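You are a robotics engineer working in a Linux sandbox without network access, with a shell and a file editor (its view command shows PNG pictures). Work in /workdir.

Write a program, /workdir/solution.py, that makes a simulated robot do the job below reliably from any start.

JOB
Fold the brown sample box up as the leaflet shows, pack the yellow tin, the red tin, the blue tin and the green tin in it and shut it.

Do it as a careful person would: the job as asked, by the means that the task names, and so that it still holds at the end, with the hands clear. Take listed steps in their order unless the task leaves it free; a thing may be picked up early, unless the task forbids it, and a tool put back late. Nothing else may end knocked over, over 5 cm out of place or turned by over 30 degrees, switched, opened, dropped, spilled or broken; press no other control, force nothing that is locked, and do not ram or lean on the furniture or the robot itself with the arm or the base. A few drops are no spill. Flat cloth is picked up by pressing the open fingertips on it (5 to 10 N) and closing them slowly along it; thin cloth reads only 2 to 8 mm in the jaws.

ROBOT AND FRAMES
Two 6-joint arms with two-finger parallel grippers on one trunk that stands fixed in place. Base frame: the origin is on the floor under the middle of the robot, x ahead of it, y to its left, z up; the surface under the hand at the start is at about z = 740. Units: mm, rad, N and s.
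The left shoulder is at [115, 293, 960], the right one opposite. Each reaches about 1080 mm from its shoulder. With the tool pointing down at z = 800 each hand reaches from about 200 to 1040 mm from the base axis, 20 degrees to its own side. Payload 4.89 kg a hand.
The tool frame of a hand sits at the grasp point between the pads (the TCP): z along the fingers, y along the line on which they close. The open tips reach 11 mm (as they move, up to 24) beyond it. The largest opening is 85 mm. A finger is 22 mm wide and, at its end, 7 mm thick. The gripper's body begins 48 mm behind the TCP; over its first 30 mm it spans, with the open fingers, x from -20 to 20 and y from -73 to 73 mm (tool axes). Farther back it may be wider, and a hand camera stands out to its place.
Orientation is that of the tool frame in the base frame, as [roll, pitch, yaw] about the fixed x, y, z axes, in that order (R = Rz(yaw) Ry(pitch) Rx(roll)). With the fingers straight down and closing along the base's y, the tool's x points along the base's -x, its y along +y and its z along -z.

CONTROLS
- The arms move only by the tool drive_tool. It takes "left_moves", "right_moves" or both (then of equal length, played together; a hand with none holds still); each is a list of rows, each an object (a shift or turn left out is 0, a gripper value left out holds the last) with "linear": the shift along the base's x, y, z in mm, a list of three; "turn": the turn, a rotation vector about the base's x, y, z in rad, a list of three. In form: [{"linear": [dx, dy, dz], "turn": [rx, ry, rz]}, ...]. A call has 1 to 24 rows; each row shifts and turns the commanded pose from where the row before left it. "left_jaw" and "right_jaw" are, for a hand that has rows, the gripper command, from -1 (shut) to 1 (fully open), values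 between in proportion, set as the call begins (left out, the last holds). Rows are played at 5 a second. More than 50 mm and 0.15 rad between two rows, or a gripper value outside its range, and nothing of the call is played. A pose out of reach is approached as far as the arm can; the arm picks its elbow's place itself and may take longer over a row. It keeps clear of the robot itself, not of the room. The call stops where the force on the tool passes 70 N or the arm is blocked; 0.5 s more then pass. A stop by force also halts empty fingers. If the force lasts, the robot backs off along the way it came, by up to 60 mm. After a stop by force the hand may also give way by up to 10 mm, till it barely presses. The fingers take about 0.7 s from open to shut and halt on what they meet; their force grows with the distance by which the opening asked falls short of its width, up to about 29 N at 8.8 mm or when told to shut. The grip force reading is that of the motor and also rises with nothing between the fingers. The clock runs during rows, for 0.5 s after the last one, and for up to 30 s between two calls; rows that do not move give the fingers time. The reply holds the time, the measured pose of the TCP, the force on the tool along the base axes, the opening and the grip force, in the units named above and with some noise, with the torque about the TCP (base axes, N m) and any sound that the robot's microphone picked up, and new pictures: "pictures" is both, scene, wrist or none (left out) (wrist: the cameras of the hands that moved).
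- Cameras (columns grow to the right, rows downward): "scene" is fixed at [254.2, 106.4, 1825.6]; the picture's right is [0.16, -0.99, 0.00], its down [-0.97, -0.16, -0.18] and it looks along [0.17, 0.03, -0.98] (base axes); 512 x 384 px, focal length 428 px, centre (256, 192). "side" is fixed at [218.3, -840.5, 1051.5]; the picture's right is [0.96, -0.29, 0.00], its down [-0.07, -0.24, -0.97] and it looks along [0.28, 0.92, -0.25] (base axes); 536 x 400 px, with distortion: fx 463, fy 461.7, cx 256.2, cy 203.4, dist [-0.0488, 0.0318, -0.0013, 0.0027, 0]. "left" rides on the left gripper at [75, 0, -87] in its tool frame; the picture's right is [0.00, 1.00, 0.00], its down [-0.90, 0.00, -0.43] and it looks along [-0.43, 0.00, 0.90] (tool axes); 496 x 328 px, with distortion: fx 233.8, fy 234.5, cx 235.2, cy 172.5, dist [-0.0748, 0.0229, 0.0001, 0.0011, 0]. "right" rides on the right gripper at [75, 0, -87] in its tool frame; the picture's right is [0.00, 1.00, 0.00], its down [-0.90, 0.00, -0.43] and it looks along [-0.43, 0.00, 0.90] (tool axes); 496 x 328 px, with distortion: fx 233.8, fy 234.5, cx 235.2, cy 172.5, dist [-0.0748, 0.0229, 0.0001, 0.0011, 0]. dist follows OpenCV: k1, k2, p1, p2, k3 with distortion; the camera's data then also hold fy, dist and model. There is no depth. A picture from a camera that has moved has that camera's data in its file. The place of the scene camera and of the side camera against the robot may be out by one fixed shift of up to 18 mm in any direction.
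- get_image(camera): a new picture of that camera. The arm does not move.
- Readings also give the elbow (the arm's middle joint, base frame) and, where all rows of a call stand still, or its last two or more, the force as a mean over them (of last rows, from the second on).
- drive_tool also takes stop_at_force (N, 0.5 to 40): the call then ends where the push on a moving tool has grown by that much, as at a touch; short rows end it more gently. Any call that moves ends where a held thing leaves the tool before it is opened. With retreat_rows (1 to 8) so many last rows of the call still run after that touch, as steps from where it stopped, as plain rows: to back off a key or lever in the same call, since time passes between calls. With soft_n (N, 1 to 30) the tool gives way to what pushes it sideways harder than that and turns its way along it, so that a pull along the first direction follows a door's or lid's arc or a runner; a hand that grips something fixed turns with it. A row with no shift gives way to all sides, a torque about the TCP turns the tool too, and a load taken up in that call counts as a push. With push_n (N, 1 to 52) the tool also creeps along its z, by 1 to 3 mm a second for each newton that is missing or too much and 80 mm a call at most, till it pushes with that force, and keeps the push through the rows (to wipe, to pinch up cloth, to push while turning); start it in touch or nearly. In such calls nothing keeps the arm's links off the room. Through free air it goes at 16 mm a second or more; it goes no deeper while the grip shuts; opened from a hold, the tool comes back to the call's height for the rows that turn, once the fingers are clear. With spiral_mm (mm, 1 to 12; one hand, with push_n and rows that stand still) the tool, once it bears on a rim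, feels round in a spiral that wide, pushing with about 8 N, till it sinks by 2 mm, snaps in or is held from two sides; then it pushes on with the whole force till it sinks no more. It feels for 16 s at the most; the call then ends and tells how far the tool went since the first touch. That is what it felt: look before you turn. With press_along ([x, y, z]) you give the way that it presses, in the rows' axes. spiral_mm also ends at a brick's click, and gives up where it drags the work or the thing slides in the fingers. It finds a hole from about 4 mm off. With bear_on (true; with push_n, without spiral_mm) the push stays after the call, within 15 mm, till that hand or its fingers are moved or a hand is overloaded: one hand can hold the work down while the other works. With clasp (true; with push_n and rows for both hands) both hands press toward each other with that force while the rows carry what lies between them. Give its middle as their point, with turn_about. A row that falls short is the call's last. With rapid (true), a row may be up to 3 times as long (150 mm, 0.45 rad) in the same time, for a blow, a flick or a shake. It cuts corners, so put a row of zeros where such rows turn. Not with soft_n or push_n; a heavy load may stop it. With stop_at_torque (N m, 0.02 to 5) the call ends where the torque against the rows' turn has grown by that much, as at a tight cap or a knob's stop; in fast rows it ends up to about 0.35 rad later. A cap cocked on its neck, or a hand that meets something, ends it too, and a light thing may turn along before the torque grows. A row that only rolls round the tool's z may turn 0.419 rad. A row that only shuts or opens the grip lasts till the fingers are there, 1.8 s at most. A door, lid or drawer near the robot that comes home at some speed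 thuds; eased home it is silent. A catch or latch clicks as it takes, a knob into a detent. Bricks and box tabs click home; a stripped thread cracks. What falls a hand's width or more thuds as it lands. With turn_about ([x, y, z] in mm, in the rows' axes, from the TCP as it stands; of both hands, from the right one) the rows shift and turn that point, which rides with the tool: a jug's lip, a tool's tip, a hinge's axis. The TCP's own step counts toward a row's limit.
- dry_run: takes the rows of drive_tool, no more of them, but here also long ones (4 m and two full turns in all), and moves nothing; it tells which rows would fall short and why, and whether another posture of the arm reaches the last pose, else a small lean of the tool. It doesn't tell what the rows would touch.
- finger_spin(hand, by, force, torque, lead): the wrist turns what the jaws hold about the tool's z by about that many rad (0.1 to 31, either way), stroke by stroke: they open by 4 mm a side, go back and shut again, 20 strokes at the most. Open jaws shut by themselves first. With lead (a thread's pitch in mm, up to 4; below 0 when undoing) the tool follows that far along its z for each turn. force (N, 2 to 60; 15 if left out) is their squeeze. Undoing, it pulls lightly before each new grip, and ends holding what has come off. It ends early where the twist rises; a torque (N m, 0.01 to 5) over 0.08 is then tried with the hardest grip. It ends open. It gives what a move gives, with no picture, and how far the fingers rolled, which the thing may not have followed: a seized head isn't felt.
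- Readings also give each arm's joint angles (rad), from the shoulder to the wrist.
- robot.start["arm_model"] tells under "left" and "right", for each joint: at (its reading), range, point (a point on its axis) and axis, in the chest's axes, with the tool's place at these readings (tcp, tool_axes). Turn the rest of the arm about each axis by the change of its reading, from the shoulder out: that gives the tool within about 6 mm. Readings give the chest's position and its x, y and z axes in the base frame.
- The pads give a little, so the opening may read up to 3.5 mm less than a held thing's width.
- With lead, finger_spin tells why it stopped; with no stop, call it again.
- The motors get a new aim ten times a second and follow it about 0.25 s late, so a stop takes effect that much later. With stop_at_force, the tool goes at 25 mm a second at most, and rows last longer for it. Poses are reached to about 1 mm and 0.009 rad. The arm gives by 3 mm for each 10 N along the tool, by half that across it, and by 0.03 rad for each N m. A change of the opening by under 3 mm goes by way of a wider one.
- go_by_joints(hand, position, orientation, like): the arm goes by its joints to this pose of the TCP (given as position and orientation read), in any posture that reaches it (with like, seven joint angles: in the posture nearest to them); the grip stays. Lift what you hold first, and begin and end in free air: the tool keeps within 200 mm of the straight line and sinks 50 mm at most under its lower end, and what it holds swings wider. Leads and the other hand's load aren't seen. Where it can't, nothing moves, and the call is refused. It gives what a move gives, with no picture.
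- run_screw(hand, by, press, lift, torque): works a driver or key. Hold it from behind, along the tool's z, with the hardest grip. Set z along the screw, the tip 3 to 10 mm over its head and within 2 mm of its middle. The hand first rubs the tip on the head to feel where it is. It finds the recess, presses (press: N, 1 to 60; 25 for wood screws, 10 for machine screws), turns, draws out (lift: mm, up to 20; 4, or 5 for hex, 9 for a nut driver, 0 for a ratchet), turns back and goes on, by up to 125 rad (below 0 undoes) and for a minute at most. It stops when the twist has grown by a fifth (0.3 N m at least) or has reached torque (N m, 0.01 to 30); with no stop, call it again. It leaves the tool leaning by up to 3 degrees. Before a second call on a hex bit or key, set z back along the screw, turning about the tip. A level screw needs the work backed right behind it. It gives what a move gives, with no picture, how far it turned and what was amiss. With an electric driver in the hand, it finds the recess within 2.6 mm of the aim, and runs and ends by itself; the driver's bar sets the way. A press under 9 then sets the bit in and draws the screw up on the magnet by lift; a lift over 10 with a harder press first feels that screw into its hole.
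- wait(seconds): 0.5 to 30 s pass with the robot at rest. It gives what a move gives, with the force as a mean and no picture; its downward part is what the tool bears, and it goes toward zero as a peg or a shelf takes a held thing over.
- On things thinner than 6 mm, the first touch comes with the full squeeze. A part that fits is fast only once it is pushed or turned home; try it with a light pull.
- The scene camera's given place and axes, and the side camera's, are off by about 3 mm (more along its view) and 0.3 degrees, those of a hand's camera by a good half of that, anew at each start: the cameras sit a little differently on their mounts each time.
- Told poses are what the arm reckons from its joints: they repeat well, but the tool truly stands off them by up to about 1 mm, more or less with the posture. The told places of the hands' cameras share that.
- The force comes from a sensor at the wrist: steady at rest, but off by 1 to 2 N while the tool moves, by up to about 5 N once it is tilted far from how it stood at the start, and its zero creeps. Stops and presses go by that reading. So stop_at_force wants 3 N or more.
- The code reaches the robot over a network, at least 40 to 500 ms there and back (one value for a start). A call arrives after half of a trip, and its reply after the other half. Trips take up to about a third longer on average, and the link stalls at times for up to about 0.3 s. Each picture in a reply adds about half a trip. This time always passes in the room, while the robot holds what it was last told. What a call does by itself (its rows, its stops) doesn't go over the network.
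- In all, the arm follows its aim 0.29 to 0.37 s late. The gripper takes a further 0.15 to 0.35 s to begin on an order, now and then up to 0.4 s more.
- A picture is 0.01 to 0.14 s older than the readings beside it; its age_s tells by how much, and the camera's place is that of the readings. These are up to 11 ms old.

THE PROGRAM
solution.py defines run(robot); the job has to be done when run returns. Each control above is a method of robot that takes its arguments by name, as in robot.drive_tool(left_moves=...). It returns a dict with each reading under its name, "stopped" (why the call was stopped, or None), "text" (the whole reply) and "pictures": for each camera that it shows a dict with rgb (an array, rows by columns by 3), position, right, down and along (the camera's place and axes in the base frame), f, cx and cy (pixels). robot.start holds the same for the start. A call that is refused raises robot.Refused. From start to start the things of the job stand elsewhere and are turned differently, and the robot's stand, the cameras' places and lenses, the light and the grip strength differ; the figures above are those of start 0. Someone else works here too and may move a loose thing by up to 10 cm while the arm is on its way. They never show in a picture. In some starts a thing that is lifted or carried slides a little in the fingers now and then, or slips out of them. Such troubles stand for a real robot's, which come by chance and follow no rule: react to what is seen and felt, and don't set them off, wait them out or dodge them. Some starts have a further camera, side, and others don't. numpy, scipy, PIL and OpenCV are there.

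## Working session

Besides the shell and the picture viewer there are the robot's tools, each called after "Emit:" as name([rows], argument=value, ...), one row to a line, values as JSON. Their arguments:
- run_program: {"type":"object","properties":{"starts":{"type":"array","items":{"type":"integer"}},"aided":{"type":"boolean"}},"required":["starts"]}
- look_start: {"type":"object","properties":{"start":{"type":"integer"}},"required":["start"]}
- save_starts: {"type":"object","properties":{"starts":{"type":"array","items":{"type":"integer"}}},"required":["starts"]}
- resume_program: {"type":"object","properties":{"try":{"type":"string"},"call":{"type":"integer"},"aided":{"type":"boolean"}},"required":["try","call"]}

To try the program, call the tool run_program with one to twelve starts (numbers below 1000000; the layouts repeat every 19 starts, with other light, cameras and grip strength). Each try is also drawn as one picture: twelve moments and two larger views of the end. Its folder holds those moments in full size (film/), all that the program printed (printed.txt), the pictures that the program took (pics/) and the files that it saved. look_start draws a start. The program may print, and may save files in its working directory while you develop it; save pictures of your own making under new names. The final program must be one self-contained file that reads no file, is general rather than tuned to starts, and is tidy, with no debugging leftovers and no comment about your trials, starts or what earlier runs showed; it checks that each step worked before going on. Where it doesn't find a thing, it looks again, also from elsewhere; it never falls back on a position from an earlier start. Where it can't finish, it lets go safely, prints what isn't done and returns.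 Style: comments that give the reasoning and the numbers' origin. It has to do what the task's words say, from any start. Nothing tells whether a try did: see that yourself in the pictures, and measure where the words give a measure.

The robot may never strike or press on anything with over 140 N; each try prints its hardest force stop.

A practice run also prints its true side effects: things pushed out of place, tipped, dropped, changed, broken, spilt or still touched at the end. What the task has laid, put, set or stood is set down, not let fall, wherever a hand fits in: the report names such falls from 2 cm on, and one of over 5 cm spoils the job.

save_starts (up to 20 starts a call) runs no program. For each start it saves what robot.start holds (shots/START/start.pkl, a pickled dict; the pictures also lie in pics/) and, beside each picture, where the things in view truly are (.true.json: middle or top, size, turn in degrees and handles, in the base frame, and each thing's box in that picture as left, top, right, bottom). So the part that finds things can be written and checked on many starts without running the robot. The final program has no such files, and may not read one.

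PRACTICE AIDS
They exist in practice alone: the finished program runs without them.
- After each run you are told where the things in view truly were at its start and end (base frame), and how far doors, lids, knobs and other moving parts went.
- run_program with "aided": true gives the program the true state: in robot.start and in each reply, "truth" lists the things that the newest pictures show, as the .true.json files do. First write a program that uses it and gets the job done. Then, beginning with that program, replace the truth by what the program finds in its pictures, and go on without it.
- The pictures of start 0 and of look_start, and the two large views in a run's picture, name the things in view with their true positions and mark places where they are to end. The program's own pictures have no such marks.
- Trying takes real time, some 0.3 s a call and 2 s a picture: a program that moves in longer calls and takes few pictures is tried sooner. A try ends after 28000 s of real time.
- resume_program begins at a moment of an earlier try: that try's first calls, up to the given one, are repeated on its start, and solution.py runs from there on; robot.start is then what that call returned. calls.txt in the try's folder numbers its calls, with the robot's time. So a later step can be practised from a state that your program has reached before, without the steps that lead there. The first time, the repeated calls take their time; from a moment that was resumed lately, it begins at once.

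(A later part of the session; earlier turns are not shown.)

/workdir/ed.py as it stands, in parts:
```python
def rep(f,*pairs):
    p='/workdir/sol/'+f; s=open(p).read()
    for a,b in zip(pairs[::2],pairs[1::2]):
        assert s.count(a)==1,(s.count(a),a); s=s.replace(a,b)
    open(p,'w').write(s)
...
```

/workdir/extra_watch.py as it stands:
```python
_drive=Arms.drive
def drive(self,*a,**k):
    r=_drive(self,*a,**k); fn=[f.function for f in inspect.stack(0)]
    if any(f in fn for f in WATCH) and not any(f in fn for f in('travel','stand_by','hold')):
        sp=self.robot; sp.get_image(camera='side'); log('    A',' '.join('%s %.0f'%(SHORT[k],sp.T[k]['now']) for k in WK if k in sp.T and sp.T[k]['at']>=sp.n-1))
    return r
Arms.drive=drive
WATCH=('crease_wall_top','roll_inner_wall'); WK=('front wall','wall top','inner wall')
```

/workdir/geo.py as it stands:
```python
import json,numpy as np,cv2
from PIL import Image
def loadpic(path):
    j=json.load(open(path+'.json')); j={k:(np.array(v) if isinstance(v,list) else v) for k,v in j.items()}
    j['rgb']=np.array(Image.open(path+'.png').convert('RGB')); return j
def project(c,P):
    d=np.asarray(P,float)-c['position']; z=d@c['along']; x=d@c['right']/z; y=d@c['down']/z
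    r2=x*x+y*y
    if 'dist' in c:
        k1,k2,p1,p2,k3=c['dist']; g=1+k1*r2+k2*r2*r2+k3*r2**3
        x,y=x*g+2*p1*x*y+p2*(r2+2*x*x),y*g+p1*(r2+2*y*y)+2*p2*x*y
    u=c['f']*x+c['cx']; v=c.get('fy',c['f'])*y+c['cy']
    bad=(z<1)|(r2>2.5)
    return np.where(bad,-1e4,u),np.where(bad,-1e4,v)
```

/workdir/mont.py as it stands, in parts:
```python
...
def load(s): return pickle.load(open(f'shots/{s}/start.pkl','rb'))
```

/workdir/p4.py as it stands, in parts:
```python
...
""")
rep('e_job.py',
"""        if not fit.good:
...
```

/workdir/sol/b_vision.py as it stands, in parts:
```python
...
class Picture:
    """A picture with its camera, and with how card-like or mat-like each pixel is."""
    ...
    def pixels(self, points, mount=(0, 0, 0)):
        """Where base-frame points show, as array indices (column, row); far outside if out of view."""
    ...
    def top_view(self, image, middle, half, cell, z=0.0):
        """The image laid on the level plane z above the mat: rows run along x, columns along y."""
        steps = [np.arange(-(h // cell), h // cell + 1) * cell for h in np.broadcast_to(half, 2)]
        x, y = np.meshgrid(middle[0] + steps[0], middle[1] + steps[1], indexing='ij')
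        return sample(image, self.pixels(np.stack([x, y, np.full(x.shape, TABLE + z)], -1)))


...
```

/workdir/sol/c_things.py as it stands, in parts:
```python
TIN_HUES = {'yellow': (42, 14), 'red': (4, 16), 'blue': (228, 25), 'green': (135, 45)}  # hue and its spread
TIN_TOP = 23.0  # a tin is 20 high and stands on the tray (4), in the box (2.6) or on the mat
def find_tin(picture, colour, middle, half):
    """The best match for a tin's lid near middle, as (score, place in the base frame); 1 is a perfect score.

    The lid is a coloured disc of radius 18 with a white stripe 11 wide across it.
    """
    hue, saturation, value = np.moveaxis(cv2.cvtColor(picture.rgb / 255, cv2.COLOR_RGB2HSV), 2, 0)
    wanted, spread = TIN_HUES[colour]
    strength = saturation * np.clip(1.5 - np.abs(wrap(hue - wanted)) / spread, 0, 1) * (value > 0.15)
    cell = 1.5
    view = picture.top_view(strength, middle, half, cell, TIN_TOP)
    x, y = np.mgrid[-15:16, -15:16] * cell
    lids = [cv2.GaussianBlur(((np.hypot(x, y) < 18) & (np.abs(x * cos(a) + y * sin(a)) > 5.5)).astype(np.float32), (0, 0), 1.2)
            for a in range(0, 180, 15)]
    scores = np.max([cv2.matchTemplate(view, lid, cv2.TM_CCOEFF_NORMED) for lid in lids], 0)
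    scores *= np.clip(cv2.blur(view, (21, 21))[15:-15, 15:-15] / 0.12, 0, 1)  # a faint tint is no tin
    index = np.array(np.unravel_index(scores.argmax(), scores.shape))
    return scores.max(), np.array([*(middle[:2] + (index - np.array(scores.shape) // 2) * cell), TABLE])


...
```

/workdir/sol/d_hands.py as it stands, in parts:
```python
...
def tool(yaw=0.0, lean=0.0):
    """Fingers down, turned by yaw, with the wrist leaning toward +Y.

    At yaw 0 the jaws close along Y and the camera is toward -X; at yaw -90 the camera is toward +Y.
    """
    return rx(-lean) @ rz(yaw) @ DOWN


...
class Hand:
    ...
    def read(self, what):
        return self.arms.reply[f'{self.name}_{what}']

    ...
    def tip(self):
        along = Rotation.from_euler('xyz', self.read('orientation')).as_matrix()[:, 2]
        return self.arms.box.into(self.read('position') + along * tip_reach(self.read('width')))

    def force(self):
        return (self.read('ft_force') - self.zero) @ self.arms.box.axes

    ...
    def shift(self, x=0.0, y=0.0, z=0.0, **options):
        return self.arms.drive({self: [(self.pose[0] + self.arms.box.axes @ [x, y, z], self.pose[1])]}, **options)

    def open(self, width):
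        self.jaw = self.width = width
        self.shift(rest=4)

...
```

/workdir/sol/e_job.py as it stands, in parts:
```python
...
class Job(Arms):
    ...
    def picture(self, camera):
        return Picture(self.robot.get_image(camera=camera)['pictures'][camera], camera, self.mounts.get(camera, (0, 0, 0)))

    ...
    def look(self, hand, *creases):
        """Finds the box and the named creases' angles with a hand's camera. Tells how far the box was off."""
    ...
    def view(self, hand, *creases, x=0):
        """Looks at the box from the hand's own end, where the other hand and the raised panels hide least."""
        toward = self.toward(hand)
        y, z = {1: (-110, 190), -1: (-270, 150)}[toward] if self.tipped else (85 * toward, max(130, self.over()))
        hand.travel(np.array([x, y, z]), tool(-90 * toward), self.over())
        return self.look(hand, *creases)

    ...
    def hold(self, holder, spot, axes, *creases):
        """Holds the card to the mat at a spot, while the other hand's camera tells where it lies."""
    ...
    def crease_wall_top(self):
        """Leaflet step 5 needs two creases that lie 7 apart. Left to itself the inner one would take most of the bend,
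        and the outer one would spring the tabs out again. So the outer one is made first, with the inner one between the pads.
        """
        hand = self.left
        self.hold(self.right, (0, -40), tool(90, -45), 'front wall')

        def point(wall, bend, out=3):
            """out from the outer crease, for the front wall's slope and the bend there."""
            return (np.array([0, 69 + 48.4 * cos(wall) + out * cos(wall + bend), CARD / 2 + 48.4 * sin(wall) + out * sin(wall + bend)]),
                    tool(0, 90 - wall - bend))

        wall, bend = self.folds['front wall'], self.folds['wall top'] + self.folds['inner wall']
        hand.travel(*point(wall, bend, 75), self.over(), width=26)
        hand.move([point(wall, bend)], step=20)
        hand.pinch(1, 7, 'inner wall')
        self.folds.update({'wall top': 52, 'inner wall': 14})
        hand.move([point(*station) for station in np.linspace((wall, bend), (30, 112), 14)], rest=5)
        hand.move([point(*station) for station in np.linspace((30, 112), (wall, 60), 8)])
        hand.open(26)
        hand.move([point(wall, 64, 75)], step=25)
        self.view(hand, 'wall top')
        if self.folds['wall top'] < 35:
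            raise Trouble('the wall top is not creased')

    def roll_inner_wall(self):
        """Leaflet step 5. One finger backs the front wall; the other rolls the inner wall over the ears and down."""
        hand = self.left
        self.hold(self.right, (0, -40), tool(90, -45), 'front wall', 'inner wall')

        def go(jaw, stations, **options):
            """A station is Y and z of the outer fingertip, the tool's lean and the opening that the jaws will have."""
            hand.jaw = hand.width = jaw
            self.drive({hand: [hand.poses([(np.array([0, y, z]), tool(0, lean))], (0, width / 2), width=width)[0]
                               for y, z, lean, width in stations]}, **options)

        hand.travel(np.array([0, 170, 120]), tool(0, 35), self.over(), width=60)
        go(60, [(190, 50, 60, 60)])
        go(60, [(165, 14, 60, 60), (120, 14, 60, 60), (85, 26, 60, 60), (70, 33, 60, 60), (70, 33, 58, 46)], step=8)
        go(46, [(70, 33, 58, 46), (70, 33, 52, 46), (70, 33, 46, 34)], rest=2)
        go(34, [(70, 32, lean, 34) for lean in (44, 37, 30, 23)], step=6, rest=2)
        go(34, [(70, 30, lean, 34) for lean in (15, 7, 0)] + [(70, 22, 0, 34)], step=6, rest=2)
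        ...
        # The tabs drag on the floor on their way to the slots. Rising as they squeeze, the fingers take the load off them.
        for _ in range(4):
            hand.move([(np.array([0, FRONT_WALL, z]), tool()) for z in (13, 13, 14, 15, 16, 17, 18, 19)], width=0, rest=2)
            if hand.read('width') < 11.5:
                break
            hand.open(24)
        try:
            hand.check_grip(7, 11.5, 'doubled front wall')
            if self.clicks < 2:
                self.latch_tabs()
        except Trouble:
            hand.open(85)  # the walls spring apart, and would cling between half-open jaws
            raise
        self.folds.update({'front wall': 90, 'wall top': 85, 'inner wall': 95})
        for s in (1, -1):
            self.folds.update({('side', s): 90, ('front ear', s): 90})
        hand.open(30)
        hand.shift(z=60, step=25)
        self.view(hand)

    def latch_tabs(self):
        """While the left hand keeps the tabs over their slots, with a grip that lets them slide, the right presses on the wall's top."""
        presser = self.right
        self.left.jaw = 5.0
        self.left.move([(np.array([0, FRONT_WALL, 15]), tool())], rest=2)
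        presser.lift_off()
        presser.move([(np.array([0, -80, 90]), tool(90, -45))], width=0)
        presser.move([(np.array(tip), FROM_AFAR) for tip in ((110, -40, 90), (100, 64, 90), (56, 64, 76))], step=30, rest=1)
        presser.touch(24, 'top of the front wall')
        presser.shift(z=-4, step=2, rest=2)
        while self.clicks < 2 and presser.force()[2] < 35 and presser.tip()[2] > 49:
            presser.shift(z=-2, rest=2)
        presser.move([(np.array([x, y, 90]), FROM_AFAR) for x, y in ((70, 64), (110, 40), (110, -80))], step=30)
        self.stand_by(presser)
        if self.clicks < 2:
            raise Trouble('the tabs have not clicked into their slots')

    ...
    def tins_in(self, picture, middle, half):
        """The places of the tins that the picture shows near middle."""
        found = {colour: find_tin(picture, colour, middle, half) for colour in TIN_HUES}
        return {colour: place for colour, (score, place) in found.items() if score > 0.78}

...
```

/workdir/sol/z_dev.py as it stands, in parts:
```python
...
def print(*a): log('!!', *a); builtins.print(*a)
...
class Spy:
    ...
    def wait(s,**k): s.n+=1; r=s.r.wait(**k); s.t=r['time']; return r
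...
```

```bash
cd /workdir && cat > tt.py <<'EOF'
# tin finder test on saved looks + start shots
import glob,pickle,sys,json,re,numpy as np
from multiprocessing import Pool
exec(open('sol/a_base.py').read()+open('sol/b_vision.py').read()+open(sys.argv[1] if len(sys.argv)>1 else 'sol/c_things.py').read())
from geo import loadpic
def one(f):
    out=[]
    if f.endswith('.pkl'):
        d=pickle.load(open(f,'rb')); n=int(re.findall(r'look(\d+)',f)[0]); data,name,m=d['pics'][0]; T={k:v for k,v in d['T'].items() if k.endswith(' tin') and v['at']>=n-1}
    else:
        data=loadpic(f[:-10]); name='x'; m=(0,0,0); T={t['name']:t for t in json.load(open(f))['things'] if t['name'].endswith(' tin')}
    p=Picture(data,name,m)
    for c in TIN_HUES:
        s,pl=find_tin(p,c,np.array([480,-50]),np.array([320,520]))
        t=T.get(c+' tin'); tol=30 if 'scene' in f or name=='scene' else 7
        if t is not None:
            e=np.linalg.norm(np.array(t['centre'][:2])-pl[:2]); px=p.pixels(np.array(t['centre'])+[0,0,10.])
            if e<tol: out.append((c,'hit',s,f,t['centre'][2],e))
            else: out.append((c,'false',s,f,0,0)); out.append((c,'miss',0,f,0,0))
        else: out.append((c,'false',s,f,0,0))
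    return out
fs=sorted(glob.glob('shots/*/pics/000_scene.true.json')+glob.glob('shots/*/pics/000_left.true.json'))+sorted(glob.glob('runs/03[2-9]*/look*.pkl'))[::3]+sorted(glob.glob('runs/032_start29/look3[2-9]*.pkl')+glob.glob('runs/032_start36/look3[0-5]*.pkl'))
with Pool(8) as P: R=sum(P.map(one,fs),[])
for c in TIN_HUES:
    h=sorted((r[2],r[3]) for r in R if r[0]==c and r[1]=='hit'); f=sorted((r[2],r[3]) for r in R if r[0]==c and r[1]=='false')
    print(c,'hits',len(h),np.percentile([x[0] for x in h],[5,10,25,50]).round(2),'miss',sum(r[0]==c and r[1]=='miss' for r in R),'false top',[(round(float(a),2),b[-22:]) for a,b in f[-3:]])
    print('   inbox',[round(float(r[2]),2) for r in R if r[0]==c and r[1]=='hit' and r[4]<753.5],'starts',np.sort([round(float(r[2]),2) for r in R if r[0]==c and r[1]=='hit' and 'shots' in r[3]])[:8])
EOF
nproc; time python tt.py
python - <<'EOF'
s=open('/workdir/sol/c_things.py').read()
s=s.replace("""    view = picture.top_view(strength, middle, half, cell, TIN_TOP)
""","""    view = picture.top_view(strength, middle, half, cell, TIN_TOP)
    vivid = picture.top_view((strength * value) ** (2 if colour == 'yellow' else 1), middle, half, cell, TIN_TOP)
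""").replace("cv2.matchTemplate(view, lid","cv2.matchTemplate(vivid, lid")
open('/workdir/v/c2.py','w').write(s)
EOF
python tt.py v/c2.py
```

```text
2
yellow hits 40 [0.76 0.84 0.92 0.94] miss 83 false top [(0.62, '32_start36/look171.pkl'), (0.63, '32_start21/look079.pkl'), (0.67, '32_start29/look161.pkl')]
   inbox [0.76, 0.91, 0.76, 0.74, 0.91, 0.92, 0.91, 0.92, 0.92] starts [0.88 0.9  0.92 0.92 0.92 0.93 0.94 0.94]
red hits 40 [0.57 0.9  0.94 0.96] miss 83 false top [(0.62, '32_start26/look132.pkl'), (0.64, '32_start15/look043.pkl'), (0.64, '32_start26/look046.pkl')]
   inbox [0.95, 0.95, 0.95, 0.96, 0.96] starts [0.53 0.55 0.57 0.71 0.93 0.93 0.94 0.94]
blue hits 41 [0.91 0.92 0.95 0.96] miss 82 false top [(0.63, '32_start36/look451.pkl'), (0.67, '32_start36/look019.pkl'), (0.7, '32_start36/look376.pkl')]
   inbox [0.96, 0.96, 0.96, 0.96] starts [0.64 0.91 0.92 0.92 0.94 0.94 0.94 0.94]
green hits 39 [0.92 0.93 0.95 0.96] miss 84 false top [(0.66, '32_start21/look241.pkl'), (0.66, '32_start38/look049.pkl'), (0.67, '32_start26/look023.pkl')]
   inbox [0.95, 0.95] starts [0.92 0.93 0.93 0.94 0.95 0.95 0.95 0.95]
yellow hits 40 [0.86 0.92 0.95 0.96] miss 83 false top [(0.67, '32_start36/look266.pkl'), (0.69, 'ics/000_left.true.json'), (0.74, '32_start29/look161.pkl')]
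   inbox [0.95, 0.96, 0.95, 0.95, 0.95, 0.97, 0.96, 0.96, 0.96] starts [0.86 0.92 0.92 0.93 0.95 0.95 0.95 0.95]
red hits 40 [0.6  0.89 0.95 0.96] miss 83 false top [(0.61, '32_start26/look132.pkl'), (0.63, 'ics/000_left.true.json'), (0.64, '32_start15/look043.pkl')]
   inbox [0.96, 0.95, 0.96, 0.96, 0.96] starts [0.58 0.58 0.6  0.73 0.91 0.92 0.93 0.94]
blue hits 42 [0.79 0.93 0.95 0.96] miss 81 false top [(0.62, '32_start36/look019.pkl'), (0.64, '32_start36/look451.pkl'), (0.72, '32_start36/look376.pkl')]
   inbox [0.96, 0.96, 0.96, 0.96] starts [0.66 0.92 0.93 0.94 0.94 0.94 0.95 0.95]
green hits 39 [0.93 0.94 0.95 0.96] miss 84 false top [(0.67, '32_start26/look023.pkl'), (0.67, '32_start21/look241.pkl'), (0.68, '32_start38/look049.pkl')]
   inbox [0.96, 0.96] starts [0.93 0.93 0.93 0.94 0.94 0.94 0.95 0.95]
real	0m29.241s
user	0m44.658s
sys	0m12.203s
```

```bash
cd /workdir && cat ed.py && python - <<'EOF'
from ed import *
rep('sol/c_things.py',"""    view = picture.top_view(strength, middle, half, cell, TIN_TOP)
""","""    view = picture.top_view(strength, middle, half, cell, TIN_TOP)
    vivid = picture.top_view((strength * value) ** 1.5, middle, half, cell, TIN_TOP)  # sets yellow off from the dull card
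""","cv2.matchTemplate(view, lid","cv2.matchTemplate(vivid, lid")
EOF
python tt.py
```

```text
def rep(f,*pairs):
    p='/workdir/sol/'+f; s=open(p).read()
    for a,b in zip(pairs[::2],pairs[1::2]):
        assert s.count(a)==1,(s.count(a),a); s=s.replace(a,b)
    open(p,'w').write(s)
def between(f,a,b,new):
    p='/workdir/sol/'+f; s=open(p).read(); assert s.count(a)==1,(s.count(a),a); i=s.index(a); j=s.index(b,i+len(a)) if b else len(s)
    open(p,'w').write(s[:i]+new+s[j:])
yellow hits 40 [0.76 0.84 0.92 0.94] miss 83 false top [(0.62, '32_start36/look171.pkl'), (0.63, '32_start21/look079.pkl'), (0.67, '32_start29/look161.pkl')]
   inbox [0.76, 0.91, 0.76, 0.74, 0.91, 0.92, 0.91, 0.92, 0.92] starts [0.88 0.9  0.92 0.92 0.92 0.93 0.94 0.94]
red hits 40 [0.57 0.9  0.94 0.96] miss 83 false top [(0.62, '32_start26/look132.pkl'), (0.64, '32_start15/look043.pkl'), (0.64, '32_start26/look046.pkl')]
   inbox [0.95, 0.95, 0.95, 0.96, 0.96] starts [0.53 0.55 0.57 0.71 0.93 0.93 0.94 0.94]
blue hits 41 [0.91 0.92 0.95 0.96] miss 82 false top [(0.63, '32_start36/look451.pkl'), (0.67, '32_start36/look019.pkl'), (0.7, '32_start36/look376.pkl')]
   inbox [0.96, 0.96, 0.96, 0.96] starts [0.64 0.91 0.92 0.92 0.94 0.94 0.94 0.94]
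green hits 39 [0.92 0.93 0.95 0.96] miss 84 false top [(0.66, '32_start21/look241.pkl'), (0.66, '32_start38/look049.pkl'), (0.67, '32_start26/look023.pkl')]
   inbox [0.95, 0.95] starts [0.92 0.93 0.93 0.94 0.95 0.95 0.95 0.95]Traceback (most recent call last):
  File "<stdin>", line 2, in <module>
  File "/workdir/ed.py", line 2, in rep
    p='/workdir/sol/'+f; s=open(p).read()
                           ~~~~^^^
FileNotFoundError: [Errno 2] No such file or directory: '/workdir/sol/sol/c_things.py'
```

```bash
cd /workdir && python - <<'EOF'
from ed import *
rep('c_things.py',"""    view = picture.top_view(strength, middle, half, cell, TIN_TOP)
""","""    view = picture.top_view(strength, middle, half, cell, TIN_TOP)
    vivid = picture.top_view((strength * value) ** 1.5, middle, half, cell, TIN_TOP)  # sets yellow off from the dull card
""","cv2.matchTemplate(view, lid","cv2.matchTemplate(vivid, lid")
rep('e_job.py',"score > 0.78","score > 0.82",
"""(30, 112), 14)], rest=5)
""","""(30, 112), 14)])
        self.wait(5)
""",
"""            if self.clicks < 2:
                self.latch_tabs()
""","""            self.latch_tabs()
""",
"""        self.hold(self.right, (0, -40), tool(90, -45), 'front wall', 'inner wall')

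""","""        self.hold(self.right, (0, -40), tool(90, -45), 'front wall', 'inner wall')
        if self.clicks >= 2 and self.folds['front wall'] > 80:
            return
        self.clicks = 0

""",
"""        while self.clicks < 2 and presser.force()[2] < 35 and presser.tip()[2] > 49:
            presser.shift(z=-2, rest=2)
""","""        while self.clicks < 2 and presser.force()[2] < 45 and presser.tip()[2] > 49:
            presser.shift(z=-2, rest=2)
        if self.clicks >= 2:  # the tabs click 1 mm deep in their slots; free of the grip, they sink the rest of the way
            self.left.open(30)
            presser.shift(z=-np.clip((30 - presser.force()[2]) / 3.3, 0, 6), step=2, rest=3)
""",
"""{'front wall': 90, 'wall top': 85, 'inner wall': 95}""","""{'front wall': 90, 'wall top': 88, 'inner wall': 92}""",
"""        hand.open(30)
        hand.shift(z=60, step=25)
        self.view(hand)
""","""        hand.shift(z=60, step=25)
        self.view(hand)
""")
EOF
python tt.py; cp extra_watch.py extra.py; ./mk dev 12 0 runs/032_start38/state07.pkl; rm extra.py
```

```text
yellow hits 40 [0.87 0.94 0.96 0.97] miss 83 false top [(0.67, 'ics/000_left.true.json'), (0.68, 'ics/000_left.true.json'), (0.74, '32_start29/look161.pkl')]
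   inbox [0.95, 0.97, 0.95, 0.95, 0.96, 0.98, 0.97, 0.97, 0.97] starts [0.87 0.93 0.94 0.95 0.96 0.96 0.96 0.97]
red hits 40 [0.62 0.9  0.95 0.96] miss 83 false top [(0.61, 'ics/000_left.true.json'), (0.62, '32_start26/look132.pkl'), (0.63, '32_start15/look043.pkl')]
   inbox [0.96, 0.96, 0.96, 0.96, 0.96] starts [0.6  0.61 0.62 0.73 0.91 0.93 0.93 0.94]
blue hits 42 [0.79 0.92 0.94 0.96] miss 81 false top [(0.6, '32_start36/look451.pkl'), (0.63, '32_start36/look019.pkl'), (0.71, '32_start36/look376.pkl')]
   inbox [0.94, 0.94, 0.94, 0.94] starts [0.67 0.92 0.92 0.93 0.93 0.94 0.94 0.94]
green hits 39 [0.93 0.93 0.95 0.96] miss 84 false top [(0.67, '32_start26/look023.pkl'), (0.68, '32_start15/look225.pkl'), (0.69, '32_start38/look049.pkl')]
   inbox [0.93, 0.93] starts [0.91 0.93 0.93 0.93 0.94 0.95 0.95 0.95]
1355 solution.py
```

Emit:
resume_program(try="032_start38", call=115, aided=true)

```text
start 38: the program ran to its end; ended at 519 s after 112 calls; force stops 0; side effects: none; picture: runs/034_start38/film.png
truly, at the start (base frame, mm): brown sample box middle [468.0, -100.0, 741.0], turned 173.0 degrees; yellow tin middle [343.0, 262.0, 754.0], turned -122.0 degrees; brown sample box inside top [468.0, -101.0, 743.0], turned 173.0 degrees; red tin middle [413.0, 264.0, 754.0], turned -108.0 degrees; blue tin middle [478.0, 234.0, 754.0], turned -94.0 degrees; green tin middle [548.0, 235.0, 754.0], turned -80.0 degrees; brown sample box left side middle [578.0, -113.0, 741.0], turned to 0.0 degrees (shut 90.0, open 0.0); sample box leaflet middle [805.0, -105.0, 873.0], turned -83.0 degrees; brown sample box left front ear middle [590.0, -19.0, 741.0], turned to -0.0 degrees (shut 90.0, open 0.0); brown sample box left back ear middle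 [566.0, -205.0, 741.0], turned to 0.0 degrees (shut 90.0, open 0.0); brown sample box front wall middle [480.0, -7.0, 741.0], turned to -0.0 degrees (shut 90.0, open 0.0); brown sample box wall top middle [483.0, 20.0, 741.0], turned to -0.0 degrees (shut 90.0, open 0.0); brown sample box back wall middle [457.0, -192.0, 741.0], turned to -0.0 degrees (shut 90.0, open 0.0); brown sample box inner wall middle [487.0, 47.0, 741.0], turned to 0.0 degrees (shut 90.0, open 0.0); brown sample box left lid wing middle [544.0, -295.0, 741.0], turned to 0.0 degrees (shut 90.0, open 0.0); brown sample box right side middle [358.0, -86.0, 741.0], turned to 0.0 degrees (shut 90.0, open 0.0)
truly, at the end (base frame, mm): brown sample box middle [458.0, -98.0, 742.0], turned -174.0 degrees; yellow tin middle [343.0, 262.0, 754.0], turned -122.0 degrees; brown sample box inside top [458.0, -99.0, 743.0], turned -174.0 degrees; red tin middle [413.0, 264.0, 754.0], turned -108.0 degrees; blue tin middle [478.0, 234.0, 754.0], turned -94.0 degrees; green tin middle [548.0, 235.0, 754.0], turned -80.0 degrees; brown sample box lid flap middle [486.0, -361.0, 741.0], turned to 0.0 degrees (shut 90.0, open 0.0); sample tray middle [446.0, 249.0, 744.0], turned -102.0 degrees; brown sample box lid middle [477.0, -278.0, 741.0], turned to 0.0 degrees (shut 90.0, open 0.0); brown sample box right lid wing middle [378.0, -292.0, 742.0], turned to 0.3 degrees (shut 90.0, open 0.0); brown sample box left lid wing middle [577.0, -270.0, 742.0], turned to 0.3 degrees (shut 90.0, open 0.0); brown sample box wall top middle [451.0, -32.0, 790.0], turned to 88.9 degrees (shut 90.0, open 0.0); brown sample box back wall middle [468.0, -190.0, 742.0], turned to -0.0 degrees (shut 90.0, open 0.0);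 brown sample box front wall middle [450.0, -29.0, 766.0], turned to 89.4 degrees (shut 90.0, open 0.0); brown sample box right back ear middle [405.0, -171.0, 766.0], turned to 85.9 degrees (shut 90.0, open 0.0); brown sample box inner wall middle [451.0, -36.0, 766.0], turned to 90.3 degrees (shut 90.0, open 0.0)
truly, parts that move: brown sample box left side turns from 90 (shut) to 0 (open) degrees: 0 at the start, 0 to 90.9 on the way, 90.8 at the end; brown sample box left front ear turns from 90 (shut) to 0 (open) degrees: -0 at the start, -0 to 98.4 on the way, 89.6 at the end; brown sample box left back ear turns from 90 (shut) to 0 (open) degrees: 0 at the start, -0.6 to 158.6 on the way, 86.4 at the end; brown sample box front wall turns from 90 (shut) to 0 (open) degrees: -0 at the start, -0 to 90.9 on the way, 89.4 at the end; brown sample box wall top turns from 90 (shut) to 0 (open) degrees: -0 at the start, -0 to 98.3 on the way, 88.9 at the end; brown sample box back wall turns from 90 (shut) to 0 (open) degrees: -0 at the start, -1.4 to 0.7 on the way, -0 at the end; brown sample box inner wall turns from 90 (shut) to 0 (open) degrees: 0 at the start, 0 to 107.5 on the way, 90.3 at the end; brown sample box left lid wing turns from 90 (shut) to 0 (open) degrees: 0 at the start, 0 to 0.3 on the way, 0.3 at the end
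stopped early
```

```bash
cd /workdir && ls extra*; ./lgs 34 38 7 11 | grep "latch\|^ L\|^==\|click\|!!" | cut -c1-170
```

```text
extra_watch.py
== 7 crease the wall top (call 0, t 0)
 L #16 left (468.7 -100.5 -7.3) gap 0.4 n156 1.00 WT=49~1 | T err [1.2 0.6] 0 tilt 0; S+ 83 S- 82 fe- 90 FW 44 WT 52 IW 9
== 8 roll the inner wall over (call 16, t 327)
#32 latch:1004/roll |l [0.9 66.4 17.9] F[-2 4 10] w9.2  || A FW 90 WT 73 IW 107
#34 lift_off:550/latch |r [-1.9 -40 23.6] F[0 0 0] w25.2  || A FW 90 WT 73 IW 107
#36 latch:1006/roll |r [-0.1 -80.2 89.7] F[0 0 0] w0.0  || A FW 90 WT 73 IW 107
#38 latch:1007/roll |r [56 64.1 75.8] F[5 1 0] w0.0  || A FW 90 WT 73 IW 107
#40 touch:536/latch |r [55.5 64.5 56.4] F[-1 0 1] w0.0 touch  || A FW 90 WT 73 IW 107
#42 latch:1009/roll |r [55.7 64.6 56.2] F[-3 -1 12] w0.0  || A FW 90 WT 74 IW 107
#44 latch:1011/roll |r [55.8 64.7 56.2] F[-4 -2 18] w0.0  || A FW 90 WT 74 IW 106
#46 latch:1011/roll |r [55.9 64.6 56.1] F[-6 0 24] w0.0  || A FW 90 WT 74 IW 106
#48 latch:1011/roll |r [55.8 64.6 55.8] F[-7 -2 29] w0.0  || A FW 90 WT 76 IW 105
#50 latch:1011/roll |r [56 64.4 55.5] F[-7 -1 32] w0.0  || A FW 90 WT 78 IW 102
#52 latch:1011/roll |r [56.2 64.7 55.2] F[-8 -3 38] w0.0 heard: click, click || A FW 90 WT 80 IW 100
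#54 open:499/latch |l [2.1 65.5 18.9] F[0 1 0] w30.3  || A FW 90 WT 93 IW 86
#56 latch:1014/roll |r [57 65.6 54] F[-5 0 33] w0.0  || A FW 89 WT 93 IW 86
#58 latch:1015/roll |r [110.7 -80.5 89.5] F[-2 1 0] w0.0  || A FW 89 WT 93 IW 86
 L #64 left (472.0 -100.3 -7.1) gap 4.0 n128 0.99 | T err [1.1 -0.5] 0 tilt 0; S+ 90 S- 90 fe+ 90 fe- 90 FW 89 WT 93 IW 86
== 9 make room for the back (call 64, t 404)
 L #67 left (471.2 -100.1 -6.9) gap 1.3 n129 0.99 | T err [1.9 -0.6] -0 tilt 0; S+ 90 S- 90 fe+ 90 fe- 90 FW 89 WT 93 IW 86
 L #74 left (455.1 -98.7 5.4) gap 2.4 n136 0.99 | T err [1.9 -0.5] -0 tilt 0; S+ 90 S- 90 fe+ 90 fe- 90 FW 89 WT 91 IW 88
== 10 fold the far back ear in (call 74, t 425)
 L #77 left (454.9 -98.6 5.5) gap 0.6 n169 0.98 | T err [2 -0.6] -1 tilt 0; S+ 90 S- 90 fe+ 90 fe- 90 FW 89 WT 91 IW 88
 L #81 right (458.6 -98.3 5.5) gap 3.8 n129 1.00 be+=-2~1 | T err [-0.6 0.4] 0 tilt 0; S+ 90 S- 90 FW 90 WT 92 IW 89
 L #90 right (458.9 -97.3 5.7) gap 1.6 n140 0.90 be+=81~19 | T err [-1 -0.6] 0 tilt 1; S+ 91 S- 90 FW 90 WT 91 IW 89 be+ 86
== 11 fold the near back ear in (call 92, t 467)
 L #95 left (454.8 -97.2 6.1) gap 5.1 n89 0.96 | T err [3.1 -1.1] -0 tilt 0; S+ 91 S- 90 FW 89 WT 90 IW 89 be+ 86
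 L #99 right (457.9 -98.1 5.9) gap 3.7 n156 0.99 be-=-2~1 | T err [0.1 0.1] 0 tilt 0; S+ 91 S- 90 FW 90 WT 90 IW 90 be+ 86
 L #109 right (457.9 -98.2 6.0) gap 0.2 n163 0.98 be-=87~17 | T err [0.2 0.2] 0 tilt 0; S+ 91 S- 89 FW 90 WT 90 IW 91 be+ 86 be- 86
!! stopped early
```

```bash
cd /workdir && python - <<'EOF'
from ed import *
rep('e_job.py',"self.left.jaw = 5.0","self.left.jaw = 6.5","presser.force()[2] < 45","presser.force()[2] < 50")
EOF
./mk dev
```

```text
1347 solution.py
```

Emit:
run_program(starts=[1,21,15,26,33,3,4,5,6,8,9,12], aided=true)

```text
start 1: the program ran to its end; ended at 918 s after 385 calls; force stops 0; side effects: none; picture: runs/035_start1/film.png
truly, at the start (base frame, mm): brown sample box middle [547.0, -184.0, 741.0], turned 149.0 degrees; yellow tin middle [632.0, 115.0, 754.0], turned 82.0 degrees; brown sample box inside top [547.0, -186.0, 743.0], turned 149.0 degrees; red tin middle [567.0, 85.0, 754.0], turned 96.0 degrees; blue tin middle [496.0, 87.0, 754.0], turned 110.0 degrees; green tin middle [432.0, 58.0, 754.0], turned 124.0 degrees; checked towel middle [776.0, 143.0, 760.0], its own corners [[819.0, 24.0, 741.0], [868.0, 79.0, 741.0], [669.0, 241.0, 743.0], [787.0, 135.0, 785.0]], 22% lying open; brown sample box back wall middle [500.0, -264.0, 741.0], turned to -0.0 degrees (shut 90.0, open 0.0); brown sample box left back ear middle [595.0, -320.0, 741.0], turned to 0.0 degrees (shut 90.0, open 0.0); brown sample box left side middle [643.0, -240.0, 741.0], turned to 0.0 degrees (shut 90.0, open 0.0); sample tray middle [532.0, 86.0, 744.0], turned 102.0 degrees; brown sample box lid middle [455.0, -340.0, 741.0], turned to 0.0 degrees (shut 90.0, open 0.0); brown sample box left lid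 wing middle [540.0, -394.0, 741.0], turned to 0.0 degrees (shut 90.0, open 0.0); brown sample box front wall middle [595.0, -104.0, 741.0], turned to -0.0 degrees (shut 90.0, open 0.0); brown sample box right back ear middle [405.0, -208.0, 741.0], turned to 0.0 degrees (shut 90.0, open 0.0); brown sample box left front ear middle [691.0, -158.0, 741.0], turned to -0.0 degrees (shut 90.0, open 0.0)
truly, at the end (base frame, mm): brown sample box middle [488.0, -139.0, 741.0], turned -174.0 degrees; yellow tin middle [521.0, -164.0, 753.0], turned 25.0 degrees; brown sample box inside top [488.0, -141.0, 743.0], turned -174.0 degrees; red tin middle [457.0, -169.0, 753.0], turned 45.0 degrees; blue tin middle [516.0, -113.0, 753.0], turned 63.0 degrees; green tin middle [453.0, -122.0, 753.0], turned 84.0 degrees; sample tray middle [532.0, 86.0, 744.0], turned 102.0 degrees; brown sample box wall top middle [481.0, -74.0, 790.0], turned to 88.5 degrees (shut 90.0, open 0.0); brown sample box right back ear middle [435.0, -211.0, 766.0], turned to 89.4 degrees (shut 90.0, open 0.0); brown sample box back wall middle [495.0, -209.0, 766.0], turned to 87.3 degrees (shut 90.0, open 0.0); brown sample box front wall middle [481.0, -70.0, 766.0], turned to 89.4 degrees (shut 90.0, open 0.0); brown sample box inner wall middle [481.0, -78.0, 766.0], turned to 90.7 degrees (shut 90.0, open 0.0); brown sample box left front ear middle [538.0, -68.0, 765.0], turned to 89.6 degrees (shut 90.0, open 0.0); brown sample box lid flap middle [482.0, -82.0, 771.0], turned to 87.6 degrees (shut 90.0, open 0.0); brown sample box right front ear middle [424.0, -80.0, 766.0], turned to 89.6 degrees (shut 90.0, open 0.0); brown sample box left back ear middle [553.0, -199.0, 765.0], turned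 to 89.4 degrees (shut 90.0, open 0.0)
truly, parts that move: brown sample box back wall turns from 90 (shut) to 0 (open) degrees: -0 at the start, -0.8 to 90.6 on the way, 87.3 at the end; brown sample box left back ear turns from 90 (shut) to 0 (open) degrees: 0 at the start, -14.4 to 158.1 on the way, 89.4 at the end; brown sample box left side turns from 90 (shut) to 0 (open) degrees: 0 at the start, 0 to 141.5 on the way, 90.6 at the end; brown sample box lid turns from 90 (shut) to 0 (open) degrees: 0 at the start, -0.4 to 91.9 on the way, 91.9 at the end; brown sample box left lid wing turns from 90 (shut) to 0 (open) degrees: 0 at the start, 0 to 172 on the way, 98.2 at the end; brown sample box front wall turns from 90 (shut) to 0 (open) degrees: -0 at the start, -0.1 to 90.7 on the way, 89.4 at the end; brown sample box right back ear turns from 90 (shut) to 0 (open) degrees: 0 at the start, -9.1 to 158.6 on the way, 89.4 at the end; brown sample box left front ear turns from 90 (shut) to 0 (open) degrees: -0 at the start, -14.5 to 160.7 on the way, 89.6 at the end
done

start 21: the program ran to its end; ended at 882 s after 383 calls; force stops 0; side effects: none; picture: runs/035_start21/film.png
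truly, at the start (base frame, mm): brown sample box middle [352.0, -148.0, 741.0], turned -34.0 degrees; yellow tin middle [527.0, 253.0, 754.0], turned 67.0 degrees; brown sample box inside top [353.0, -146.0, 743.0], turned -34.0 degrees; red tin middle [457.0, 240.0, 754.0], turned 81.0 degrees; blue tin middle [389.0, 260.0, 754.0], turned 95.0 degrees; green tin middle [319.0, 248.0, 754.0], turned 109.0 degrees; sample box leaflet middle [690.0, -124.0, 873.0], turned -89.0 degrees; brown sample box right back ear middle [495.0, -133.0, 741.0], turned to 0.0 degrees (shut 90.0, open 0.0); brown sample box right lid wing middle [538.0, -51.0, 741.0], turned to 0.0 degrees (shut 90.0, open 0.0); brown sample box right side middle [443.0, -210.0, 741.0], turned to 0.0 degrees (shut 90.0, open 0.0); brown sample box back wall middle [404.0, -70.0, 741.0], turned to -0.0 degrees (shut 90.0, open 0.0); brown sample box lid middle [453.0, 3.0, 741.0], turned to 0.0 degrees (shut 90.0, open 0.0); brown sample box lid flap middle [500.0, 72.0, 741.0], turned to 0.0 degrees (shut 90.0, open 0.0); checked towel middle [676.0, 243.0, 760.0], its own corners [[719.0, 124.0, 741.0], [768.0, 179.0, 741.0], [569.0, 341.0, 743.0], [687.0, 235.0, 785.0]], 22% lying open; brown sample box right front ear middle [390.0, -288.0, 741.0], turned to -0.0 degrees (shut 90.0, open 0.0); brown sample box left lid wing middle [372.0, 61.0, 741.0], turned to 0.0 degrees (shut 90.0, open 0.0)
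truly, at the end (base frame, mm): brown sample box middle [391.0, -42.0, 741.0], turned -175.0 degrees; yellow tin middle [423.0, -67.0, 753.0], turned 1.0 degrees; brown sample box inside top [391.0, -44.0, 743.0], turned -175.0 degrees; red tin middle [360.0, -72.0, 753.0], turned 16.0 degrees; blue tin middle [420.0, -18.0, 753.0], turned 35.0 degrees; green tin middle [356.0, -24.0, 753.0], turned 57.0 degrees; sample tray middle [423.0, 250.0, 744.0], turned 87.0 degrees; checked towel middle [676.0, 243.0, 760.0], its own corners [[719.0, 124.0, 741.0], [768.0, 179.0, 741.0], [569.0, 341.0, 743.0], [687.0, 235.0, 785.0]], 22% lying open; yellow t-shirt middle [661.0, -480.0, 775.0], its own corners (two of the hem, then the upper outer ends) [[742.0, -485.0, 742.0], [666.0, -503.0, 741.0], [645.0, -382.0, 741.0], [722.0, -553.0, 743.0]], the middle of its top edge [569.0, -427.0, 742.0], 17% lying open; brown sample box left front ear middle [442.0, 28.0, 765.0], turned to 89.6 degrees (shut 90.0, open 0.0); brown sample box left back ear middle [456.0, -103.0, 765.0], turned to 89.4 degrees (shut 90.0, open 0.0); brown sample box back wall middle [397.0, -112.0, 766.0], turned to 87.3 degrees (shut 90.0, open 0.0); brown sample box wall top middle [385.0, 24.0, 790.0], turned to 86.9 degrees (shut 90.0, open 0.0); brown sample box front wall middle [385.0, 27.0, 766.0], turned to 89.4 degrees (shut 90.0, open 0.0); brown sample box inner wall middle [386.0, 20.0, 766.0], turned to 92.2 degrees (shut 90.0, open 0.0); brown sample box lid flap middle [386.0, 15.0, 771.0], turned to 87.5 degrees (shut 90.0, open 0.0)
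truly, parts that move: brown sample box right back ear turns from 90 (shut) to 0 (open) degrees: 0 at the start, -16.4 to 158.8 on the way, 89.4 at the end; brown sample box right lid wing turns from 90 (shut) to 0 (open) degrees: 0 at the start, 0 to 172 on the way, 98 at the end; brown sample box right side turns from 90 (shut) to 0 (open) degrees: 0 at the start, 0 to 141.9 on the way, 89.3 at the end; brown sample box back wall turns from 90 (shut) to 0 (open) degrees: -0 at the start, -1.1 to 90.7 on the way, 87.3 at the end; brown sample box lid turns from 90 (shut) to 0 (open) degrees: 0 at the start, -0.5 to 92 on the way, 92 at the end; brown sample box lid flap turns from 90 (shut) to 0 (open) degrees: 0 at the start, 0 to 113.3 on the way, 87.5 at the end; brown sample box right front ear turns from 90 (shut) to 0 (open) degrees: -0 at the start, -16.4 to 161 on the way, 89.6 at the end; brown sample box left lid wing turns from 90 (shut) to 0 (open) degrees: 0 at the start, 0 to 172 on the way, 98 at the end
done

start 15: the program ran to its end; ended at 871 s after 411 calls; force stops 0; side effects: none; picture: runs/035_start15/film.png
truly, at the start (base frame, mm): brown sample box middle [391.0, -80.0, 741.0], turned -151.0 degrees; yellow tin middle [250.0, 252.0, 754.0], turned -109.0 degrees; brown sample box inside top [392.0, -82.0, 743.0], turned -151.0 degrees; red tin middle [319.0, 269.0, 754.0], turned -95.0 degrees; blue tin middle [388.0, 254.0, 754.0], turned -81.0 degrees; green tin middle [457.0, 271.0, 754.0], turned -67.0 degrees; sample box leaflet middle [761.0, -119.0, 873.0], turned -102.0 degrees; brown sample box left back ear middle [533.0, -109.0, 741.0], turned to 0.0 degrees (shut 90.0, open 0.0); brown sample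 box left lid wing middle [567.0, -194.0, 741.0], turned to 0.0 degrees (shut 90.0, open 0.0); brown sample box left side middle [488.0, -27.0, 741.0], turned to 0.0 degrees (shut 90.0, open 0.0); brown sample box back wall middle [436.0, -162.0, 741.0], turned to -0.0 degrees (shut 90.0, open 0.0); brown sample box lid middle [478.0, -239.0, 741.0], turned to -0.0 degrees (shut 90.0, open 0.0); sample tray middle [354.0, 261.0, 744.0], turned -89.0 degrees; brown sample box left front ear middle [443.0, 56.0, 741.0], turned to -0.0 degrees (shut 90.0, open 0.0); checked towel middle [676.0, 243.0, 760.0], its own corners [[719.0, 124.0, 741.0], [768.0, 179.0, 741.0], [569.0, 341.0, 743.0], [687.0, 235.0, 785.0]], 22% lying open; brown sample box lid flap middle [518.0, -313.0, 741.0], turned to 0.0 degrees (shut 90.0, open 0.0)
truly, at the end (base frame, mm): brown sample box middle [406.0, -40.0, 741.0], turned -174.0 degrees; yellow tin middle [441.0, -64.0, 753.0], turned -152.0 degrees; brown sample box inside top [407.0, -41.0, 743.0], turned -174.0 degrees; red tin middle [377.0, -70.0, 753.0], turned -140.0 degrees; blue tin middle [436.0, -14.0, 753.0], turned -139.0 degrees; green tin middle [371.0, -20.0, 753.0], turned -130.0 degrees; sample tray middle [354.0, 261.0, 744.0], turned -89.0 degrees; checked towel middle [676.0, 243.0, 760.0], its own corners [[719.0, 124.0, 741.0], [768.0, 179.0, 741.0], [569.0, 341.0, 743.0], [687.0, 235.0, 785.0]], 22% lying open; yellow t-shirt middle [661.0, -480.0, 775.0], its own corners (two of the hem, then the upper outer ends) [[742.0, -484.0, 742.0], [666.0, -503.0, 741.0], [645.0, -381.0, 741.0], [722.0, -553.0, 743.0]], the middle of its top edge [570.0, -427.0, 742.0], 17% lying open; brown sample box left front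 ear middle [457.0, 32.0, 765.0], turned to 89.6 degrees (shut 90.0, open 0.0); brown sample box back wall middle [413.0, -109.0, 766.0], turned to 87.3 degrees (shut 90.0, open 0.0); brown sample box wall top middle [400.0, 26.0, 790.0], turned to 88.5 degrees (shut 90.0, open 0.0); brown sample box left back ear middle [472.0, -99.0, 765.0], turned to 89.4 degrees (shut 90.0, open 0.0); brown sample box front wall middle [399.0, 29.0, 766.0], turned to 89.4 degrees (shut 90.0, open 0.0); brown sample box inner wall middle [400.0, 22.0, 766.0], turned to 90.7 degrees (shut 90.0, open 0.0); brown sample box lid flap middle [401.0, 18.0, 773.0], turned to 87.9 degrees (shut 90.0, open 0.0)
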